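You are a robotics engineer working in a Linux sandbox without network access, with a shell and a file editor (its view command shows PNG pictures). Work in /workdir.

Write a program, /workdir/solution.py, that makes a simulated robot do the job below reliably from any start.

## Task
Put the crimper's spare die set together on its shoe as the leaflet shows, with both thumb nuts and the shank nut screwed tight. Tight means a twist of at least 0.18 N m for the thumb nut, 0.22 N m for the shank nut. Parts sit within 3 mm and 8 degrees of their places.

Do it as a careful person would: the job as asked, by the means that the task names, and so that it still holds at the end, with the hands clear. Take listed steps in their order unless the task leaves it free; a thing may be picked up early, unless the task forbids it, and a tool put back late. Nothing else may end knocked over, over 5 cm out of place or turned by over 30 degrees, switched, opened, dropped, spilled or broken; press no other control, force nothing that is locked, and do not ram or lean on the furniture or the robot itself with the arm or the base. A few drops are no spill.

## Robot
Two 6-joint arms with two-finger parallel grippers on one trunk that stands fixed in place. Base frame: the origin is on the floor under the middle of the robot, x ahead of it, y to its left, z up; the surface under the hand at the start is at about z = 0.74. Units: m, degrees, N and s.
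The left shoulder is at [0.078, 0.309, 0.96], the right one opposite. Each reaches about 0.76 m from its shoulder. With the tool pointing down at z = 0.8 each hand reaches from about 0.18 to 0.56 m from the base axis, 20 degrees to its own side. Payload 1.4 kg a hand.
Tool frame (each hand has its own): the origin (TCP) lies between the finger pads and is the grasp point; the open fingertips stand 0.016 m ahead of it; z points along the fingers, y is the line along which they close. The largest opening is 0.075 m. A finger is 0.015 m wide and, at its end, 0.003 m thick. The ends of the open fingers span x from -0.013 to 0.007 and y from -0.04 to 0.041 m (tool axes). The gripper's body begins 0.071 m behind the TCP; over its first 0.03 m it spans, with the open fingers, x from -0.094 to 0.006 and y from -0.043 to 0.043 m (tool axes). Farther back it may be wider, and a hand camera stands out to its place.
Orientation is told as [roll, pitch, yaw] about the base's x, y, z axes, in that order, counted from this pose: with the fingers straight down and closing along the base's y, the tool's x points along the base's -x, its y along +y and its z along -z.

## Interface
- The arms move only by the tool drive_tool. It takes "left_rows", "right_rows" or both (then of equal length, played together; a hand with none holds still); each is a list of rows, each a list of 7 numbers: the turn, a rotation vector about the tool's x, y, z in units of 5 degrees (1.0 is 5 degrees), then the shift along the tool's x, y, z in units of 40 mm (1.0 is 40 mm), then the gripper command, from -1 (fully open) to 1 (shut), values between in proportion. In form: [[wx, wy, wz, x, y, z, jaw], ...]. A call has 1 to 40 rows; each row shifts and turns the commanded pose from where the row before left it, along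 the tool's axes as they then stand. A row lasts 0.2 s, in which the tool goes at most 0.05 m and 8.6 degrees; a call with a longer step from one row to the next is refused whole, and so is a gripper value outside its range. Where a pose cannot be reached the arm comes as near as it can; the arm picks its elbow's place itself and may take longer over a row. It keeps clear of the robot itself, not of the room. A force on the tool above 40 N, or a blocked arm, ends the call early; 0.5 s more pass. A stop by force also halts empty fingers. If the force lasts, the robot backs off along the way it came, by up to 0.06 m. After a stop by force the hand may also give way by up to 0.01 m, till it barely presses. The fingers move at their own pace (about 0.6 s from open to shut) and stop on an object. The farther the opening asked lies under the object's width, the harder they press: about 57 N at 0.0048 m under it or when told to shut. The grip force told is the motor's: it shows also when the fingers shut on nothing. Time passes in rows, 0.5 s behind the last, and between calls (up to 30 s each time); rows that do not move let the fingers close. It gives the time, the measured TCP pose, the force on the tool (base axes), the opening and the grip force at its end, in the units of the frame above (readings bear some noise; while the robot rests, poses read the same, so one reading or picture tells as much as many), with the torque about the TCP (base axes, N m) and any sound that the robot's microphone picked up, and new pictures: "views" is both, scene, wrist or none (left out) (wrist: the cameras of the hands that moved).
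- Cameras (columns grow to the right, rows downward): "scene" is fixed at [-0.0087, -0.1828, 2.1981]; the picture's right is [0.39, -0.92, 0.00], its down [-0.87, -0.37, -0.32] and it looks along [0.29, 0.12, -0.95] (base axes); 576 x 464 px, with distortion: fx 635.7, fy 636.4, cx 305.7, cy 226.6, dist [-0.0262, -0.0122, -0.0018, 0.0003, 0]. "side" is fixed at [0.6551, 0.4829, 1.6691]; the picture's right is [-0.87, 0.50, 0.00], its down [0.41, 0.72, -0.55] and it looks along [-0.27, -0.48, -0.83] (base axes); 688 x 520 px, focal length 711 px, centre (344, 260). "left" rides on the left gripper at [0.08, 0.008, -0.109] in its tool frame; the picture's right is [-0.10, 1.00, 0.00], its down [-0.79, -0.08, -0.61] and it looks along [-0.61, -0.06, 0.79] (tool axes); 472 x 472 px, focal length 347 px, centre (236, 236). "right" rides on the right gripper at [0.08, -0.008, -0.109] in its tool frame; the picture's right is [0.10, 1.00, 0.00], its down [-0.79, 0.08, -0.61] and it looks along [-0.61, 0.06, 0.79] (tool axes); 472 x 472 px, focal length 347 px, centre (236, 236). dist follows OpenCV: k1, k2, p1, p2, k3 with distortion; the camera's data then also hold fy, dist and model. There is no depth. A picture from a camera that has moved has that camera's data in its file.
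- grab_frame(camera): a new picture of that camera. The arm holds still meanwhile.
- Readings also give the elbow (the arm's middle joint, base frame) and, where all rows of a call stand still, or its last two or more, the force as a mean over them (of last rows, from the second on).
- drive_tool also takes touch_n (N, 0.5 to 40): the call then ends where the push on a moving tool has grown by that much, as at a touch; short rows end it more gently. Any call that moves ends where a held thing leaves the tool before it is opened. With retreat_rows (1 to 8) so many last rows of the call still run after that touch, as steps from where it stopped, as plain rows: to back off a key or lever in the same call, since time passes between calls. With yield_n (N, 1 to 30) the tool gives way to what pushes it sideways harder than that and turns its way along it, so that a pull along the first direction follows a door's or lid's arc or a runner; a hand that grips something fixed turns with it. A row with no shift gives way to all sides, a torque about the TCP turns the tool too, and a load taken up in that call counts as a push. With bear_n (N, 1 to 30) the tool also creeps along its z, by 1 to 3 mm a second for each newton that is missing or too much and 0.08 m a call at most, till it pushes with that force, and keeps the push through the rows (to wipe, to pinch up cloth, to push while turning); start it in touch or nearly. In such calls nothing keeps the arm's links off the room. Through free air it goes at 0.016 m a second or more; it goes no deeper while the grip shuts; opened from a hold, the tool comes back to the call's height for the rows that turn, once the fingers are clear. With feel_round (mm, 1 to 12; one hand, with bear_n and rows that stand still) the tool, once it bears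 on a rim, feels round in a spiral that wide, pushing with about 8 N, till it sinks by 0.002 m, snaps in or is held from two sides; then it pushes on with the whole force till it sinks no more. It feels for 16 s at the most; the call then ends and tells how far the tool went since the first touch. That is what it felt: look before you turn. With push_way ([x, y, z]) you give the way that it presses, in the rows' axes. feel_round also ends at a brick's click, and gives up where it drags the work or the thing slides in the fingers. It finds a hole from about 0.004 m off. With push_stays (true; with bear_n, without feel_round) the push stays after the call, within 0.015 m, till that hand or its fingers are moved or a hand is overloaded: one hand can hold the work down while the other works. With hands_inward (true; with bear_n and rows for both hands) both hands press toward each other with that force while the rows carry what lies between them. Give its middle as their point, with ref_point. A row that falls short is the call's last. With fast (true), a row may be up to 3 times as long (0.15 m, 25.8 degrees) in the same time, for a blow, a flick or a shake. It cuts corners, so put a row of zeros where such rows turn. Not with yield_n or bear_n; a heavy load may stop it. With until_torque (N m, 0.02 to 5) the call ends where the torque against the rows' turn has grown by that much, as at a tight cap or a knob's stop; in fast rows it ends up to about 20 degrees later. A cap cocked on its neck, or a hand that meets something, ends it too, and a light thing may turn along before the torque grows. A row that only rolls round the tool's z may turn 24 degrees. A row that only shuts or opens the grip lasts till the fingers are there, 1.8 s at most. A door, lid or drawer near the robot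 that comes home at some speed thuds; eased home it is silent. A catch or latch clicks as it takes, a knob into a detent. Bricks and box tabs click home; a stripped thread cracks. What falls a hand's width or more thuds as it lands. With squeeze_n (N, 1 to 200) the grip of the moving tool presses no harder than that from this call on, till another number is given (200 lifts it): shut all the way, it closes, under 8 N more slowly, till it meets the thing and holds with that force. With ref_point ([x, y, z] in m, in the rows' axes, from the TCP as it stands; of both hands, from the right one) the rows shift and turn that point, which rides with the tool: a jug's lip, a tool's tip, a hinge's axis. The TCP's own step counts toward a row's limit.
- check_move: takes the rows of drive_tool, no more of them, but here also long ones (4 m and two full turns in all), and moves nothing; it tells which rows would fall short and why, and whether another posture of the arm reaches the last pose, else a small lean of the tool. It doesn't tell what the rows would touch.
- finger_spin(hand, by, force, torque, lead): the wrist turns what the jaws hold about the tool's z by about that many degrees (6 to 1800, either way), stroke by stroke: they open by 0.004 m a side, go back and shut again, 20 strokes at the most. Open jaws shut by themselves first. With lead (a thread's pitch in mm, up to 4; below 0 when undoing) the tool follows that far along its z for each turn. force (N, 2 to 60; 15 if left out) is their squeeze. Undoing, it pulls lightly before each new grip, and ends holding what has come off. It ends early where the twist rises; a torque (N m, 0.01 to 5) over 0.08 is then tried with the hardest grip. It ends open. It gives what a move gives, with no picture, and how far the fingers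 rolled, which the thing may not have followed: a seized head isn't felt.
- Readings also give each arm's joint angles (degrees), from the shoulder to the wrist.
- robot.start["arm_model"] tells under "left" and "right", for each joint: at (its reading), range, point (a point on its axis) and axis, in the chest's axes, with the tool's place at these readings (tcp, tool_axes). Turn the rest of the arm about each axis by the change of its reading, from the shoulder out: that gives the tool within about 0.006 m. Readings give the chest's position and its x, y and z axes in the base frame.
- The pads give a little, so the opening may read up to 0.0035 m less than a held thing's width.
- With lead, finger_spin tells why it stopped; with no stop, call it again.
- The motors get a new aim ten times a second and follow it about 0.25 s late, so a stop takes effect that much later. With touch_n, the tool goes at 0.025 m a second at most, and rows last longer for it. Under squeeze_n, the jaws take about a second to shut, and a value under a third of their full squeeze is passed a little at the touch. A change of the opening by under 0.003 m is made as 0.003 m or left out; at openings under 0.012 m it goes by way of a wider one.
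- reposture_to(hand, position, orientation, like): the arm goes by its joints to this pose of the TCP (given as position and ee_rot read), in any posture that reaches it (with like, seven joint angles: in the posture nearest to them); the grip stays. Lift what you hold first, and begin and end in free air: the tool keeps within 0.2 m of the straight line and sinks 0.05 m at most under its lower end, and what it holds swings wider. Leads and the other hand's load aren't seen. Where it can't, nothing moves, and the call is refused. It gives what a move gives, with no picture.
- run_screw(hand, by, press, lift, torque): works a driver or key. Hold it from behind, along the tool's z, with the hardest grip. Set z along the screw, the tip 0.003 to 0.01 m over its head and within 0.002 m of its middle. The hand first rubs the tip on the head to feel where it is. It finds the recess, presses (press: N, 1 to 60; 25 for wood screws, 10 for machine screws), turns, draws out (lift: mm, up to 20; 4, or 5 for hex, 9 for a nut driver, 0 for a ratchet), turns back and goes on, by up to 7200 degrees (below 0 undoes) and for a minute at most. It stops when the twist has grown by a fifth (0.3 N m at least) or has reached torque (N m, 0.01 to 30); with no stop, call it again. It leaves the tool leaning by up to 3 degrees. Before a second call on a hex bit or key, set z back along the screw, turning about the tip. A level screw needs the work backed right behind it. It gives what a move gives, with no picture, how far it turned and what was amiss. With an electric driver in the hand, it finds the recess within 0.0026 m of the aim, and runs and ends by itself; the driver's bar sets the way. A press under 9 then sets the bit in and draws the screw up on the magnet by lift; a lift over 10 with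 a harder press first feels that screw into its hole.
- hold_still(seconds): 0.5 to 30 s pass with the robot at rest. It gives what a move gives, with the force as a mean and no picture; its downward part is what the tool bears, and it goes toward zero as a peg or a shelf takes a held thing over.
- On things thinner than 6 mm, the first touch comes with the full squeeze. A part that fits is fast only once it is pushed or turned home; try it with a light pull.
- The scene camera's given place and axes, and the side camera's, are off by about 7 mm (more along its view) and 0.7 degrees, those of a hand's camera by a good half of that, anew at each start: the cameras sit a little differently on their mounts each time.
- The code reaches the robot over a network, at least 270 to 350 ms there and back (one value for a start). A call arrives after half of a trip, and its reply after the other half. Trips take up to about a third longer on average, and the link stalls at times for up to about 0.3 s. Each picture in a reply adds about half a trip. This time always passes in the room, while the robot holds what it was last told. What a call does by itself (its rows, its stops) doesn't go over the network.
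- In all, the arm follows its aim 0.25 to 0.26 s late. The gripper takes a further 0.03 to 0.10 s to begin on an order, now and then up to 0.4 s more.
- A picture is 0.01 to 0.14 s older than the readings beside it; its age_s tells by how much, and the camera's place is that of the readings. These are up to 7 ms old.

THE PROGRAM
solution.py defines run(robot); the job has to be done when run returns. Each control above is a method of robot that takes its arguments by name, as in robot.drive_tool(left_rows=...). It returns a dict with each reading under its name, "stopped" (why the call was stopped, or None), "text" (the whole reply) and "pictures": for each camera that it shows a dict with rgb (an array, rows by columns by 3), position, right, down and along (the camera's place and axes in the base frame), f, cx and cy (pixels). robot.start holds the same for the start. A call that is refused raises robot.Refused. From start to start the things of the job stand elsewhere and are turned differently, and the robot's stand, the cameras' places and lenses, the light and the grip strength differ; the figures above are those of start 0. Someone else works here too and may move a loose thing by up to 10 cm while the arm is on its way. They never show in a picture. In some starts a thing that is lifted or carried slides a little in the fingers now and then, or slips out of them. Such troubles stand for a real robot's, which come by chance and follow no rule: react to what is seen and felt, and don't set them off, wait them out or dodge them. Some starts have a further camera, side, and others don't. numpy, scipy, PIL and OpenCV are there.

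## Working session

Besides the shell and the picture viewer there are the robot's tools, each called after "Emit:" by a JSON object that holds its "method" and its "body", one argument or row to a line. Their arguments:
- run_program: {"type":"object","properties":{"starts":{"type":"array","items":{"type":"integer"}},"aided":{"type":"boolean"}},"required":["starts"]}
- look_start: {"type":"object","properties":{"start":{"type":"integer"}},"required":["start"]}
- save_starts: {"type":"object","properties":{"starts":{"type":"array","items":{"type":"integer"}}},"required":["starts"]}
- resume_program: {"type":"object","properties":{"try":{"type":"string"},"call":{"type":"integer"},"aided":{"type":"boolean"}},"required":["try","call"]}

Start 0 reads:
t: 0.0
left_position: [0.2831, 0.4325, 0.971]
left_ee_rot: [0.1, -0.3, 0.2]
left_contact_force: [-0.5, -0.2, 0.5]
left_wrist_torque: [-0.01, -0.01, 0.06]
left_width: 0.0751
left_grip_force: 0.0
left_joint angles: [-26.4, 5.4, 0.0, 100.9, 73.3, 90.0, -26.2]
left_elbow: [0.1, 0.32, 1.223]
right_position: [0.2937, -0.1581, 0.9712]
right_ee_rot: [0.4, 0.1, 0.1]
right_contact_force: [-0.2, 0.2, 0.3]
right_wrist_torque: [0.0, -0.01, -0.01]
right_width: 0.0751
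right_grip_force: 0.2
right_joint angles: [26.9, 8.6, 0.0, 97.3, 74.0, 89.6, 26.9]
right_elbow: [0.1131, -0.273, 1.221]
chest position: [-0.0002, 0.0002, 0.9599]
chest axes: [[1.0, 0.0004, 0.0], [-0.0004, 1.0, 0.0], [0.0, 0.0, 1.0]]
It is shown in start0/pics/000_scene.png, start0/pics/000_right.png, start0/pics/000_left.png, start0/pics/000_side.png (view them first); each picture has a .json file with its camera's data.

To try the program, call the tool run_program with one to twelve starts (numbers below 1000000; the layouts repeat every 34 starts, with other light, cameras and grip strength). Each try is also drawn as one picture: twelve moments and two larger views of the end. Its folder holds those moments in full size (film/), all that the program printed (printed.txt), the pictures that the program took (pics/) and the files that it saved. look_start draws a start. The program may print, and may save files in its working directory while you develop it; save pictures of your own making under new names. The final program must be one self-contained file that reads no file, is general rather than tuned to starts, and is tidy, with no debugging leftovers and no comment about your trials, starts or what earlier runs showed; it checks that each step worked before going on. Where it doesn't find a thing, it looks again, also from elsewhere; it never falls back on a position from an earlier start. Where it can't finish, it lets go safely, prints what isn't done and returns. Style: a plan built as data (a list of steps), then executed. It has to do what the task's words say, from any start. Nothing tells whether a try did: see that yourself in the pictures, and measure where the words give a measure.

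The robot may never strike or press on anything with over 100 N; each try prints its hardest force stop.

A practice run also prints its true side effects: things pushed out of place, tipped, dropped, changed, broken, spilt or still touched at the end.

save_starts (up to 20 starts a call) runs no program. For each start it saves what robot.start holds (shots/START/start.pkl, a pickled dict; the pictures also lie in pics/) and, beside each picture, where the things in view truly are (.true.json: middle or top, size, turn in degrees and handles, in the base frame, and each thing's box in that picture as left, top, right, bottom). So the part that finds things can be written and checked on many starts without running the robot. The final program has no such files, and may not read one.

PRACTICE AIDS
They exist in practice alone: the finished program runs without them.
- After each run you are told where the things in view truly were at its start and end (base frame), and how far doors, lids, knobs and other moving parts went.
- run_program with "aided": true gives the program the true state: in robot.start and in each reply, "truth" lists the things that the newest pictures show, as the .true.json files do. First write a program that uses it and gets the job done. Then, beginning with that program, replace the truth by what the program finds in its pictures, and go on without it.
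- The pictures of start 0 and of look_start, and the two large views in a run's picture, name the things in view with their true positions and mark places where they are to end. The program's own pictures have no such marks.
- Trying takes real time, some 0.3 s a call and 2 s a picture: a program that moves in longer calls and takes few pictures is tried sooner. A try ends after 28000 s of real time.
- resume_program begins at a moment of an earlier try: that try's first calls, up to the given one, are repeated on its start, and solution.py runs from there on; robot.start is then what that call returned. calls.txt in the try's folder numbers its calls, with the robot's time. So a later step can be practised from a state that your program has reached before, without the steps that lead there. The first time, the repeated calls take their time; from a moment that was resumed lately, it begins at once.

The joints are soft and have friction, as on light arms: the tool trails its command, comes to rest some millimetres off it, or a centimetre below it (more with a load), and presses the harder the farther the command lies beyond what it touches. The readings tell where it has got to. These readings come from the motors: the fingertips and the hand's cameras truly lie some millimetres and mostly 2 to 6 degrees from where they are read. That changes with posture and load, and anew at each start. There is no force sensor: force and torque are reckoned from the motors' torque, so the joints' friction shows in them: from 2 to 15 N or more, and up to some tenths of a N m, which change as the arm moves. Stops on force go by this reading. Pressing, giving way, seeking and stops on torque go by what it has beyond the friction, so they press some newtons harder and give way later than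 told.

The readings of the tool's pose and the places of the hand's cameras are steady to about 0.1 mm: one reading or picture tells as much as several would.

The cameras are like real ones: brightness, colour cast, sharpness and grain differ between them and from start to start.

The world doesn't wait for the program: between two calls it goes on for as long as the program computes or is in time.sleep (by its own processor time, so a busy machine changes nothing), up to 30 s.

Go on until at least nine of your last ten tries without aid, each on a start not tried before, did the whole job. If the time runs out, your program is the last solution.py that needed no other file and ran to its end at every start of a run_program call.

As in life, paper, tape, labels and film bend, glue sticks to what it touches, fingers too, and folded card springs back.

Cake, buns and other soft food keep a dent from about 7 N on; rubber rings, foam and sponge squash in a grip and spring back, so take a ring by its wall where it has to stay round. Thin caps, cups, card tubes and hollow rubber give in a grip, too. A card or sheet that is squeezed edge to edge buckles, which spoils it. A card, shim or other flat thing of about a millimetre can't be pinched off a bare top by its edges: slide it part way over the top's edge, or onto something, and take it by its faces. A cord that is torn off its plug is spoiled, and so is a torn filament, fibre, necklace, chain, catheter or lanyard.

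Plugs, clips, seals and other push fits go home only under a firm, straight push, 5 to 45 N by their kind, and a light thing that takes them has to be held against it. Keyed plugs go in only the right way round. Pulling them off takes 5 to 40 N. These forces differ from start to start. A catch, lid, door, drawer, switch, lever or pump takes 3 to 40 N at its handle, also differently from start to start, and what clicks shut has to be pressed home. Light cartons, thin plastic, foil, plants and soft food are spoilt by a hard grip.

```bash
cd /workdir; ls -laR . | head -50; cat start0/pics/*.json; nproc; python3 -c "import numpy, scipy, cv2, PIL; print(numpy.__version__, scipy.__version__, cv2.__version__, PIL.__version__)"; pip list 2>/dev/null
```

```text
.:
total 16
drwxr-xr-x  4 agent agent 4096 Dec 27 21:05 .
drwxr-xr-x 22 root  root  4096 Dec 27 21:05 ..
drwxr-xr-x  2 agent agent 4096 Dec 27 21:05 pics
drwxr-xr-x  3 agent agent 4096 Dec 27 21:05 start0

./pics:
total 8
drwxr-xr-x 2 agent agent 4096 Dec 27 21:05 .
drwxr-xr-x 4 agent agent 4096 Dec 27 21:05 ..

./start0:
total 12
drwxr-xr-x 3 agent agent 4096 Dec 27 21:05 .
drwxr-xr-x 4 agent agent 4096 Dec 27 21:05 ..
drwxr-xr-x 2 agent agent 4096 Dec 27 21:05 pics

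./start0/pics:
total 1444
drwxr-xr-x 2 agent agent   4096 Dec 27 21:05 .
drwxr-xr-x 3 agent agent   4096 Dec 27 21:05 ..
-rw-r--r-- 1 agent agent    199 Jan  1  1970 000_left.json
-rw-r--r-- 1 agent agent 231389 Jan  1  1970 000_left.png
-rw-r--r-- 1 agent agent    198 Jan  1  1970 000_right.json
-rw-r--r-- 1 agent agent 330330 Jan  1  1970 000_right.png
-rw-r--r-- 1 agent agent    278 Jan  1  1970 000_scene.json
-rw-r--r-- 1 agent agent 369347 Jan  1  1970 000_scene.png
-rw-r--r-- 1 agent agent    198 Jan  1  1970 000_side.json
-rw-r--r-- 1 agent agent 513767 Jan  1  1970 000_side.png
{"position": [0.2025, 0.4409, 1.0802], "right": [0.0937, 0.9956, 0.0029], "down": [0.7848, -0.0756, 0.6152], "along": [0.6127, -0.0553, -0.7884], "f": 347.0, "cx": 236.0, "cy": 236.0, "age_s": 0.117}{"position": [0.214, -0.1665, 1.0813], "right": [-0.0986, 0.9951, 0.0077], "down": [0.7884, 0.0735, 0.6108], "along": [0.6072, 0.0664, -0.7917], "f": 347.0, "cx": 236.0, "cy": 236.0, "age_s": 0.112}{"position": [-0.0087, -0.1828, 2.1981], "right": [0.3883, -0.9215, 0.0], "down": [-0.8733, -0.368, -0.3193], "along": [0.2943, 0.124, -0.9476], "f": 635.7, "cx": 305.7, "cy": 226.6, "fy": 636.4, "dist": [-0.0262, -0.0122, -0.0018, 0.0003, 0], "model": "radial", "age_s": 0.116}{"position": [0.6551, 0.4829, 1.6691], "right": [-0.8679, 0.4967, 0.0], "down": [0.4139, 0.7234, -0.5526], "along": [-0.2745, -0.4796, -0.8334], "f": 710.8, "cx": 344.0, "cy": 260.0, "age_s": 0.119}2
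2.3.5 1.16.1 4.12.0 12.3.0
```

View /workdir/start0/pics/000_scene.png

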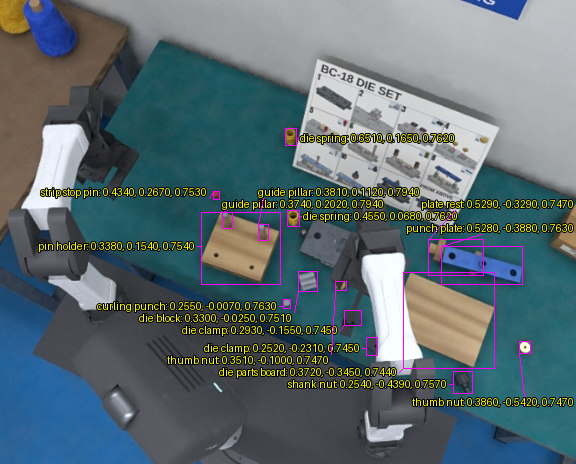

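View /workdir/start0/pics/000_right.png

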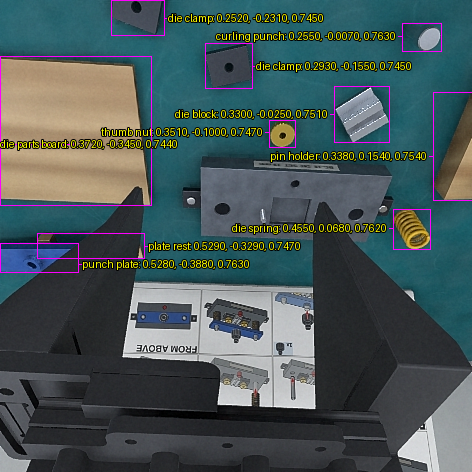

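View /workdir/start0/pics/000_left.png

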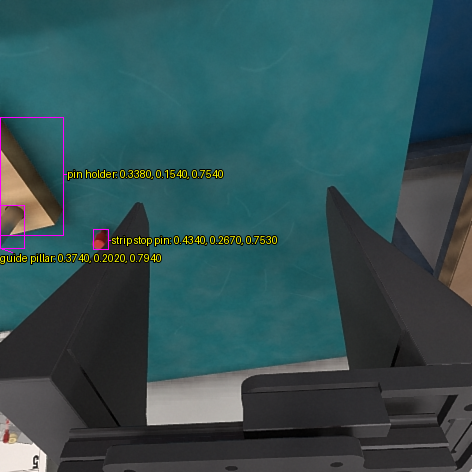

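View /workdir/start0/pics/000_side.png

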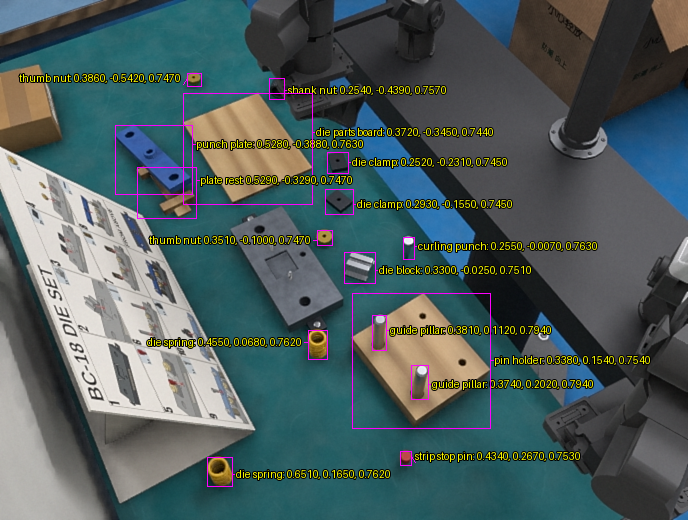

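Emit:
{"method": "save_starts", "body": {
  "starts": [0,1,2,3,4,5,6,7,8,9,10,11,12,13,14,15,16,17,18,19]
}}

```text
shots/0: start.pkl, pics/000_scene.true.json, pics/000_right.true.json, pics/000_left.true.json, pics/000_side.true.json
shots/1: start.pkl, pics/000_scene.true.json, pics/000_right.true.json, pics/000_left.true.json, pics/000_side.true.json
shots/2: start.pkl, pics/000_scene.true.json, pics/000_right.true.json, pics/000_left.true.json, pics/000_side.true.json
shots/3: start.pkl, pics/000_scene.true.json, pics/000_right.true.json, pics/000_left.true.json, pics/000_side.true.json
shots/4: start.pkl, pics/000_scene.true.json, pics/000_right.true.json, pics/000_left.true.json, pics/000_side.true.json
shots/5: start.pkl, pics/000_scene.true.json, pics/000_right.true.json, pics/000_left.true.json, pics/000_side.true.json
shots/6: start.pkl, pics/000_scene.true.json, pics/000_right.true.json, pics/000_left.true.json, pics/000_side.true.json
shots/7: start.pkl, pics/000_scene.true.json, pics/000_right.true.json, pics/000_left.true.json, pics/000_side.true.json
shots/8: start.pkl, pics/000_scene.true.json, pics/000_right.true.json, pics/000_left.true.json, pics/000_side.true.json
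shots/9: start.pkl, pics/000_scene.true.json, pics/000_right.true.json, pics/000_left.true.json, pics/000_side.true.json
shots/10: start.pkl, pics/000_scene.true.json, pics/000_right.true.json, pics/000_left.true.json, pics/000_side.true.json
shots/11: start.pkl, pics/000_scene.true.json, pics/000_right.true.json, pics/000_left.true.json, pics/000_side.true.json
shots/12: start.pkl, pics/000_scene.true.json, pics/000_right.true.json, pics/000_left.true.json, pics/000_side.true.json
shots/13: start.pkl, pics/000_scene.true.json, pics/000_right.true.json, pics/000_left.true.json, pics/000_side.true.json
shots/14: start.pkl, pics/000_scene.true.json, pics/000_right.true.json, pics/000_left.true.json, pics/000_side.true.json
shots/15: start.pkl, pics/000_scene.true.json, pics/000_right.true.json, pics/000_left.true.json, pics/000_side.true.json
shots/16: start.pkl, pics/000_scene.true.json, pics/000_right.true.json, pics/000_left.true.json, pics/000_side.true.json
shots/17: start.pkl, pics/000_scene.true.json, pics/000_right.true.json, pics/000_left.true.json, pics/000_side.true.json
shots/18: start.pkl, pics/000_scene.true.json, pics/000_right.true.json, pics/000_left.true.json, pics/000_side.true.json
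shots/19: start.pkl, pics/000_scene.true.json, pics/000_right.true.json, pics/000_left.true.json, pics/000_side.true.json
```

Emit:
{"method": "save_starts", "body": {
  "starts": [20,21,22,23,24,25,26,27,28,29,30,31,32,33]
}}

```text
shots/20: start.pkl, pics/000_scene.true.json, pics/000_right.true.json, pics/000_left.true.json, pics/000_side.true.json
shots/21: start.pkl, pics/000_scene.true.json, pics/000_right.true.json, pics/000_left.true.json, pics/000_side.true.json
shots/22: start.pkl, pics/000_scene.true.json, pics/000_right.true.json, pics/000_left.true.json, pics/000_side.true.json
shots/23: start.pkl, pics/000_scene.true.json, pics/000_right.true.json, pics/000_left.true.json, pics/000_side.true.json
shots/24: start.pkl, pics/000_scene.true.json, pics/000_right.true.json, pics/000_left.true.json, pics/000_side.true.json
shots/25: start.pkl, pics/000_scene.true.json, pics/000_right.true.json, pics/000_left.true.json, pics/000_side.true.json
shots/26: start.pkl, pics/000_scene.true.json, pics/000_right.true.json, pics/000_left.true.json, pics/000_side.true.json
shots/27: start.pkl, pics/000_scene.true.json, pics/000_right.true.json, pics/000_left.true.json, pics/000_side.true.json
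shots/28: start.pkl, pics/000_scene.true.json, pics/000_right.true.json, pics/000_left.true.json, pics/000_side.true.json
shots/29: start.pkl, pics/000_scene.true.json, pics/000_right.true.json, pics/000_left.true.json, pics/000_side.true.json
shots/30: start.pkl, pics/000_scene.true.json, pics/000_right.true.json, pics/000_left.true.json, pics/000_side.true.json
shots/31: start.pkl, pics/000_scene.true.json, pics/000_right.true.json, pics/000_left.true.json, pics/000_side.true.json
shots/32: start.pkl, pics/000_scene.true.json, pics/000_right.true.json, pics/000_left.true.json, pics/000_side.true.json
shots/33: start.pkl, pics/000_scene.true.json, pics/000_right.true.json, pics/000_left.true.json, pics/000_side.true.json
```

```bash
cd /workdir; ls -R shots/0; for f in shots/0/pics/*.true.json; do echo $f; cat $f; echo; done; python3 -c "
import pickle
d=pickle.load(open('shots/0/start.pkl','rb'))
for k,v in d.items():
    if k=='pictures':
        for c,p in v.items(): print(c,{a:(b if a!='rgb' else b.shape) for a,b in p.items()})
    else: print(k,':',v)
"
```

```text
shots/0:
pics
start.pkl

shots/0/pics:
000_left.json
000_left.png
000_left.true.json
000_right.json
000_right.png
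000_right.true.json
000_scene.json
000_scene.png
000_scene.true.json
000_side.json
000_side.png
000_side.true.json
shots/0/pics/000_left.true.json
{"time_s": 0.0, "things": [{"name": "die block", "centre": [0.33, -0.025, 0.751], "size": [0.04, 0.036, 0.023], "yaw": -141.0, "tilt": 0, "foot_top_z": [0.74, 0.763]}, {"name": "die clamp", "centre": [0.293, -0.155, 0.745], "size": [0.036, 0.028, 0.01], "yaw": 105.0, "tilt": 0, "foot_top_z": [0.74, 0.75]}, {"name": "guide pillar", "centre": [0.374, 0.202, 0.794], "size": [0.016, 0.016, 0.093], "yaw": -85.0, "tilt": 0, "foot_top_z": [0.748, 0.841], "box": [0, 205, 24, 248]}, {"name": "die spring", "centre": [0.651, 0.165, 0.762], "size": [0.027, 0.025, 0.045], "yaw": 100.0, "tilt": 0, "foot_top_z": [0.74, 0.785]}, {"name": "die clamp", "centre": [0.252, -0.231, 0.745], "size": [0.036, 0.028, 0.01], "yaw": -107.0, "tilt": 0, "foot_top_z": [0.74, 0.75]}, {"name": "guide pillar", "centre": [0.381, 0.112, 0.794], "size": [0.016, 0.016, 0.093], "yaw": -85.0, "tilt": 0, "foot_top_z": [0.748, 0.841]}, {"name": "die spring", "centre": [0.455, 0.068, 0.762], "size": [0.027, 0.025, 0.045], "yaw": 119.0, "tilt": 0, "foot_top_z": [0.74, 0.785]}, {"name": "strip stop pin", "centre": [0.434, 0.267, 0.753], "size": [0.014, 0.014, 0.027], "yaw": 73.0, "tilt": 0, "foot_top_z": [0.74, 0.767], "box": [93, 229, 108, 249]}, {"name": "punch plate", "centre": [0.528, -0.388, 0.763], "size": [0.192, 0.04, 0.02], "yaw": 100.0, "tilt": 8, "foot_top_z": [0.74, 0.787]}, {"name": "curling punch", "centre": [0.255, -0.007, 0.763], "size": [0.016, 0.016, 0.047], "yaw": -169.0, "tilt": 0, "foot_top_z": [0.74, 0.787]}, {"name": "thumb nut", "centre": [0.351, -0.1, 0.747], "size": [0.025, 0.025, 0.014], "yaw": -93.0, "tilt": 0, "foot_top_z": [0.74, 0.754]}, {"name":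 "thumb nut", "centre": [0.386, -0.542, 0.747], "size": [0.025, 0.025, 0.014], "yaw": 0.0, "tilt": 0, "foot_top_z": [0.74, 0.754]}, {"name": "shank nut", "centre": [0.254, -0.439, 0.757], "size": [0.034, 0.034, 0.043], "yaw": -132.0, "tilt": 92, "foot_top_z": [0.739, 0.775]}, {"name": "die parts board", "centre": [0.372, -0.345, 0.744], "size": [0.21, 0.15, 0.008], "yaw": -90.0, "tilt": 0, "foot_top_z": [0.74, 0.748]}, {"name": "pin holder", "centre": [0.338, 0.154, 0.754], "size": [0.15, 0.13, 0.028], "yaw": -85.0, "tilt": 0, "foot_top_z": [0.74, 0.768], "box": [0, 117, 63, 235]}, {"name": "plate rest", "centre": [0.529, -0.329, 0.747], "size": [0.14, 0.056, 0.014], "yaw": -86.0, "tilt": 0, "foot_top_z": [0.74, 0.754]}]}
shots/0/pics/000_right.true.json
{"time_s": 0.0, "things": [{"name": "die block", "centre": [0.33, -0.025, 0.751], "size": [0.04, 0.036, 0.023], "yaw": -141.0, "tilt": 0, "foot_top_z": [0.74, 0.763], "box": [334, 86, 389, 142]}, {"name": "die clamp", "centre": [0.293, -0.155, 0.745], "size": [0.036, 0.028, 0.01], "yaw": 105.0, "tilt": 0, "foot_top_z": [0.74, 0.75], "box": [205, 43, 252, 88]}, {"name": "guide pillar", "centre": [0.374, 0.202, 0.794], "size": [0.016, 0.016, 0.093], "yaw": -85.0, "tilt": 0, "foot_top_z": [0.748, 0.841]}, {"name": "die spring", "centre": [0.651, 0.165, 0.762], "size": [0.027, 0.025, 0.045], "yaw": 100.0, "tilt": 0, "foot_top_z": [0.74, 0.785]}, {"name": "die clamp", "centre": [0.252, -0.231, 0.745], "size": [0.036, 0.028, 0.01], "yaw": -107.0, "tilt": 0, "foot_top_z": [0.74, 0.75], "box": [111, 0, 164, 35]}, {"name": "guide pillar", "centre": [0.381, 0.112, 0.794], "size": [0.016, 0.016, 0.093], "yaw": -85.0, "tilt": 0, "foot_top_z": [0.748, 0.841]}, {"name": "die spring", "centre": [0.455, 0.068, 0.762], "size": [0.027, 0.025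, 0.045], "yaw": 119.0, "tilt": 0, "foot_top_z": [0.74, 0.785], "box": [393, 209, 430, 249]}, {"name": "strip stop pin", "centre": [0.434, 0.267, 0.753], "size": [0.014, 0.014, 0.027], "yaw": 73.0, "tilt": 0, "foot_top_z": [0.74, 0.767]}, {"name": "punch plate", "centre": [0.528, -0.388, 0.763], "size": [0.192, 0.04, 0.02], "yaw": 100.0, "tilt": 8, "foot_top_z": [0.74, 0.787], "box": [0, 243, 78, 272]}, {"name": "curling punch", "centre": [0.255, -0.007, 0.763], "size": [0.016, 0.016, 0.047], "yaw": -169.0, "tilt": 0, "foot_top_z": [0.74, 0.787], "box": [402, 23, 441, 51]}, {"name": "thumb nut", "centre": [0.351, -0.1, 0.747], "size": [0.025, 0.025, 0.014], "yaw": -93.0, "tilt": 0, "foot_top_z": [0.74, 0.754], "box": [269, 120, 295, 147]}, {"name": "thumb nut", "centre": [0.386, -0.542, 0.747], "size": [0.025, 0.025, 0.014], "yaw": 0.0, "tilt": 0, "foot_top_z": [0.74, 0.754]}, {"name": "shank nut", "centre": [0.254, -0.439, 0.757], "size": [0.034, 0.034, 0.043], "yaw": -132.0, "tilt": 92, "foot_top_z": [0.739, 0.775]}, {"name": "die parts board", "centre": [0.372, -0.345, 0.744], "size": [0.21, 0.15, 0.008], "yaw": -90.0, "tilt": 0, "foot_top_z": [0.74, 0.748], "box": [0, 56, 151, 205]}, {"name": "pin holder", "centre": [0.338, 0.154, 0.754], "size": [0.15, 0.13, 0.028], "yaw": -85.0, "tilt": 0, "foot_top_z": [0.74, 0.768], "box": [433, 92, 472, 200]}, {"name": "plate rest", "centre": [0.529, -0.329, 0.747], "size": [0.14, 0.056, 0.014], "yaw": -86.0, "tilt": 0, "foot_top_z": [0.74, 0.754], "box": [37, 233, 144, 258]}]}
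shots/0/pics/000_scene.true.json
{"time_s": 0.0, "things": [{"name": "die block", "centre": [0.33, -0.025, 0.751], "size": [0.04, 0.036, 0.023], "yaw": -141.0, "tilt": 0, "foot_top_z": [0.74, 0.763], "box": [298, 271, 317, 291]}, {"name": "die clamp", "centre": [0.293, -0.155, 0.745], "size": [0.036, 0.028, 0.01], "yaw": 105.0, "tilt": 0, "foot_top_z": [0.74, 0.75], "box": [344, 310, 361, 325]}, {"name": "guide pillar", "centre": [0.374, 0.202, 0.794], "size": [0.016, 0.016, 0.093], "yaw": -85.0, "tilt": 0, "foot_top_z": [0.748, 0.841], "box": [222, 212, 232, 228]}, {"name": "die spring", "centre": [0.651, 0.165, 0.762], "size": [0.027, 0.025, 0.045], "yaw": 100.0, "tilt": 0, "foot_top_z": [0.74, 0.785], "box": [285, 128, 296, 145]}, {"name": "die clamp", "centre": [0.252, -0.231, 0.745], "size": [0.036, 0.028, 0.01], "yaw": -107.0, "tilt": 0, "foot_top_z": [0.74, 0.75], "box": [366, 337, 377, 355]}, {"name": "guide pillar", "centre": [0.381, 0.112, 0.794], "size": [0.016, 0.016, 0.093], "yaw": -85.0, "tilt": 0, "foot_top_z": [0.748, 0.841], "box": [258, 224, 268, 240]}, {"name": "die spring", "centre": [0.455, 0.068, 0.762], "size": [0.027, 0.025, 0.045], "yaw": 119.0, "tilt": 0, "foot_top_z": [0.74, 0.785], "box": [287, 210, 299, 226]}, {"name": "strip stop pin", "centre": [0.434, 0.267, 0.753], "size": [0.014, 0.014, 0.027], "yaw": 73.0, "tilt": 0, "foot_top_z": [0.74, 0.767], "box": [213, 191, 219, 199]}, {"name": "punch plate", "centre": [0.528, -0.388, 0.763], "size": [0.192, 0.04, 0.02], "yaw": 100.0, "tilt": 8, "foot_top_z": [0.74, 0.787], "box": [441, 246, 522, 284]}, {"name": "curling punch", "centre": [0.255, -0.007, 0.763], "size": [0.016, 0.016, 0.047], "yaw": -169.0, "tilt": 0, "foot_top_z": [0.74, 0.787], "box": [283, 299, 290, 308]}, {"name": "thumb nut",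 "centre": [0.351, -0.1, 0.747], "size": [0.025, 0.025, 0.014], "yaw": -93.0, "tilt": 0, "foot_top_z": [0.74, 0.754], "box": [335, 281, 346, 290]}, {"name": "thumb nut", "centre": [0.386, -0.542, 0.747], "size": [0.025, 0.025, 0.014], "yaw": 0.0, "tilt": 0, "foot_top_z": [0.74, 0.754], "box": [519, 341, 530, 353]}, {"name": "shank nut", "centre": [0.254, -0.439, 0.757], "size": [0.034, 0.034, 0.043], "yaw": -132.0, "tilt": 92, "foot_top_z": [0.739, 0.775], "box": [453, 371, 472, 393]}, {"name": "die parts board", "centre": [0.372, -0.345, 0.744], "size": [0.21, 0.15, 0.008], "yaw": -90.0, "tilt": 0, "foot_top_z": [0.74, 0.748], "box": [403, 272, 494, 368]}, {"name": "pin holder", "centre": [0.338, 0.154, 0.754], "size": [0.15, 0.13, 0.028], "yaw": -85.0, "tilt": 0, "foot_top_z": [0.74, 0.768], "box": [201, 212, 280, 284]}, {"name": "plate rest", "centre": [0.529, -0.329, 0.747], "size": [0.14, 0.056, 0.014], "yaw": -86.0, "tilt": 0, "foot_top_z": [0.74, 0.754], "box": [428, 239, 483, 275]}]}
shots/0/pics/000_side.true.json
{"time_s": 0.0, "things": [{"name": "die block", "centre": [0.33, -0.025, 0.751], "size": [0.04, 0.036, 0.023], "yaw": -141.0, "tilt": 0, "foot_top_z": [0.74, 0.763], "box": [344, 252, 375, 283]}, {"name": "die clamp", "centre": [0.293, -0.155, 0.745], "size": [0.036, 0.028, 0.01], "yaw": 105.0, "tilt": 0, "foot_top_z": [0.74, 0.75], "box": [325, 189, 353, 214]}, {"name": "guide pillar", "centre": [0.374, 0.202, 0.794], "size": [0.016, 0.016, 0.093], "yaw": -85.0, "tilt": 0, "foot_top_z": [0.748, 0.841], "box": [411, 365, 428, 399]}, {"name": "die spring", "centre": [0.651, 0.165, 0.762], "size": [0.027, 0.025, 0.045], "yaw": 100.0, "tilt": 0, "foot_top_z": [0.74, 0.785], "box": [207, 457, 232, 486]}, {"name": "die clamp", "centre": [0.252, -0.231, 0.745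], "size": [0.036, 0.028, 0.01], "yaw": -107.0, "tilt": 0, "foot_top_z": [0.74, 0.75], "box": [327, 152, 348, 173]}, {"name": "guide pillar", "centre": [0.381, 0.112, 0.794], "size": [0.016, 0.016, 0.093], "yaw": -85.0, "tilt": 0, "foot_top_z": [0.748, 0.841], "box": [372, 315, 386, 350]}, {"name": "die spring", "centre": [0.455, 0.068, 0.762], "size": [0.027, 0.025, 0.045], "yaw": 119.0, "tilt": 0, "foot_top_z": [0.74, 0.785], "box": [308, 330, 327, 359]}, {"name": "strip stop pin", "centre": [0.434, 0.267, 0.753], "size": [0.014, 0.014, 0.027], "yaw": 73.0, "tilt": 0, "foot_top_z": [0.74, 0.767], "box": [400, 451, 411, 465]}, {"name": "punch plate", "centre": [0.528, -0.388, 0.763], "size": [0.192, 0.04, 0.02], "yaw": 100.0, "tilt": 8, "foot_top_z": [0.74, 0.787], "box": [115, 125, 192, 194]}, {"name": "curling punch", "centre": [0.255, -0.007, 0.763], "size": [0.016, 0.016, 0.047], "yaw": -169.0, "tilt": 0, "foot_top_z": [0.74, 0.787], "box": [403, 237, 414, 259]}, {"name": "thumb nut", "centre": [0.351, -0.1, 0.747], "size": [0.025, 0.025, 0.014], "yaw": -93.0, "tilt": 0, "foot_top_z": [0.74, 0.754], "box": [317, 230, 332, 245]}, {"name": "thumb nut", "centre": [0.386, -0.542, 0.747], "size": [0.025, 0.025, 0.014], "yaw": 0.0, "tilt": 0, "foot_top_z": [0.74, 0.754], "box": [187, 73, 201, 86]}, {"name": "shank nut", "centre": [0.254, -0.439, 0.757], "size": [0.034, 0.034, 0.043], "yaw": -132.0, "tilt": 92, "foot_top_z": [0.739, 0.775], "box": [269, 78, 284, 99]}, {"name": "die parts board", "centre": [0.372, -0.345, 0.744], "size": [0.21, 0.15, 0.008], "yaw": -90.0, "tilt": 0, "foot_top_z": [0.74, 0.748], "box": [183, 93, 312, 204]}, {"name": "pin holder", "centre": [0.338, 0.154, 0.754], "size": [0.15, 0.13, 0.028], "yaw": -85.0, "tilt": 0, "foot_top_z": [0.74, 0.768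], "box": [352, 293, 490, 428]}, {"name": "plate rest", "centre": [0.529, -0.329, 0.747], "size": [0.14, 0.056, 0.014], "yaw": -86.0, "tilt": 0, "foot_top_z": [0.74, 0.754], "box": [137, 167, 196, 218]}]}
stopped : None
text : t: 0.0
left_position: [0.2831, 0.4325, 0.971]
left_ee_rot: [0.1, -0.3, 0.2]
left_contact_force: [-0.5, -0.2, 0.5]
left_wrist_torque: [-0.01, -0.01, 0.06]
left_width: 0.0751
left_grip_force: 0.0
left_joint angles: [-26.4, 5.4, 0.0, 100.9, 73.3, 90.0, -26.2]
left_elbow: [0.1, 0.32, 1.223]
right_position: [0.2937, -0.1581, 0.9712]
right_ee_rot: [0.4, 0.1, 0.1]
right_contact_force: [-0.2, 0.2, 0.3]
right_wrist_torque: [0.0, -0.01, -0.01]
right_width: 0.0751
right_grip_force: 0.2
right_joint angles: [26.9, 8.6, 0.0, 97.3, 74.0, 89.6, 26.9]
right_elbow: [0.1131, -0.273, 1.221]
chest position: [-0.0002, 0.0002, 0.9599]
chest axes: [[1.0, 0.0004, 0.0], [-0.0004, 1.0, 0.0], [0.0, 0.0, 1.0]]
t : 0.0
left_position : [0.2831, 0.4325, 0.971]
left_ee_rot : [0.1, -0.3, 0.2]
left_contact_force : [-0.5, -0.2, 0.5]
left_wrist_torque : [-0.01, -0.01, 0.06]
left_width : 0.0751
left_grip_force : 0.0
left_joint angles : [-26.4, 5.4, 0.0, 100.9, 73.3, 90.0, -26.2]
left_elbow : [0.1, 0.32, 1.223]
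right_position : [0.2937, -0.1581, 0.9712]
right_ee_rot : [0.4, 0.1, 0.1]
right_contact_force : [-0.2, 0.2, 0.3]
right_wrist_torque : [0.0, -0.01, -0.01]
right_width : 0.0751
right_grip_force : 0.2
right_joint angles : [26.9, 8.6, 0.0, 97.3, 74.0, 89.6, 26.9]
right_elbow : [0.1131, -0.273, 1.221]
chest position : [-0.0002, 0.0002, 0.9599]
chest axes : [[1.0, 0.0004, 0.0], [-0.0004, 1.0, 0.0], [0.0, 0.0, 1.0]]
scene {'position': array([-0.0087, -0.1828,  2.1981]), 'right': array([ 0.3883, -0.9215,  0.    ]), 'down': array([-0.8733, -0.368 , -0.3193]), 'along': array([ 0.2943,  0.124 , -0.9476]), 'f': 635.7, 'cx': 305.7, 'cy': 226.6, 'fy': 636.4, 'dist': array([-0.0262, -0.0122, -0.0018,  0.0003,  0.    ]), 'model': 'radial', 'age_s': 0.116, 'rgb': (464, 576, 3)}
right {'position': array([ 0.214 , -0.1665,  1.0813]), 'right': array([-0.0986,  0.9951,  0.0077]), 'down': array([0.7884, 0.0735, 0.6108]), 'along': array([ 0.6072,  0.0664, -0.7917]), 'f': 347.0, 'cx': 236.0, 'cy': 236.0, 'age_s': 0.112, 'rgb': (472, 472, 3)}
left {'position': array([0.2025, 0.4409, 1.0802]), 'right': array([0.0937, 0.9956, 0.0029]), 'down': array([ 0.7848, -0.0756,  0.6152]), 'along': array([ 0.6127, -0.0553, -0.7884]), 'f': 347.0, 'cx': 236.0, 'cy': 236.0, 'age_s': 0.117, 'rgb': (472, 472, 3)}
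side {'position': array([0.6551, 0.4829, 1.6691]), 'right': array([-0.8679,  0.4967,  0.    ]), 'down': array([ 0.4139,  0.7234, -0.5526]), 'along': array([-0.2745, -0.4796, -0.8334]), 'f': 710.8, 'cx': 344.0, 'cy': 260.0, 'age_s': 0.119, 'rgb': (520, 688, 3)}
arm_model : {'left': {'at': [-26.41, 5.41, 0.0, 100.95, 73.32, 89.99, -26.2], 'range': [[-148.0, 173.0], [-88.0, 118.0], [0.0, 0.0], [2.0, 175.0], [-88.0, 88.0], [2.0, 178.0], [-118.0, 118.0]], 'point': [[0.06, 0.3, -0.0409], [0.0779, 0.3089, 0.0], [0.0779, 0.3089, 0.0], [0.1002, 0.3199, 0.2628], [0.3259, 0.432, 0.2514], [0.3616, 0.4498, 0.1776], [0.3264, 0.4323, 0.1421]], 'axis': [[0.0, 0.0, -1.0], [-0.4448, 0.8956, 0.0], [0.0, 0.0, 0.0], [-0.4448, 0.8956, 0.0], [-0.4448, 0.8956, 0.0], [0.8956, 0.4448, 0.0055], [-0.005, -0.0023, 1.0]], 'slides': [False, False, False, False, False, False, False], 'tcp': [0.2831, 0.4325, 0.0109], 'tool_axes': [[-1.0, -0.0036, -0.0051], [-0.0036, 1.0, 0.0023], [0.005, 0.0023, -1.0]]}, 'right': {'at': [26.92, 8.6, 0.0, 97.34, 73.97, 89.62, 26.86], 'range': [[-148.0, 173.0], [-88.0, 118.0], [0.0, 0.0], [2.0, 175.0], [-88.0, 88.0], [2.0, 178.0], [-118.0, 118.0]], 'point': [[0.06, -0.3, -0.0409], [0.0778, -0.2909, 0.0], [0.0778, -0.2909, 0.0], [0.113, -0.2731, 0.261], [0.3378, -0.1589, 0.2515], [0.3731, -0.141, 0.1775], [0.3378, -0.1587, 0.1422]], 'axis': [[0.0, 0.0, 1.0], [-0.4528, 0.8916, 0.0], [0.0, 0.0, 0.0], [-0.4528, 0.8916, 0.0], [-0.4528, 0.8916, 0.0], [-0.8916, -0.4528, -0.0017], [-0.0014, 0.0067, -1.0]], 'slides': [False, False, False, False, False, False, False], 'tcp': [0.2936, -0.1578, 0.0112], 'tool_axes': [[-1.0, -0.0011, 0.0014], [-0.0011, 1.0, 0.0067], [-0.0014, 0.0067, -1.0]]}}
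```

```bash
cd /workdir; mkdir -p tmp; python3 -c "
from PIL import Image
im=Image.open('shots/0/pics/000_scene.png'); print(im.size)
im.crop((280,40,520,240)).resize((1440,1200),Image.LANCZOS).save('tmp/a.png')
import numpy as np
ims=[Image.open(f'shots/{i}/pics/000_scene.png') for i in range(1,7)]
print([i.size for i in ims])
W=Image.new('RGB',(640*3,480*2))
for k,i in enumerate(ims): W.paste(i,((k%3)*640,(k//3)*480))
W.save('tmp/b.png')
"
```

```text
(576, 464)
[(576, 464), (576, 464), (576, 464), (576, 464), (576, 464), (576, 464)]
```

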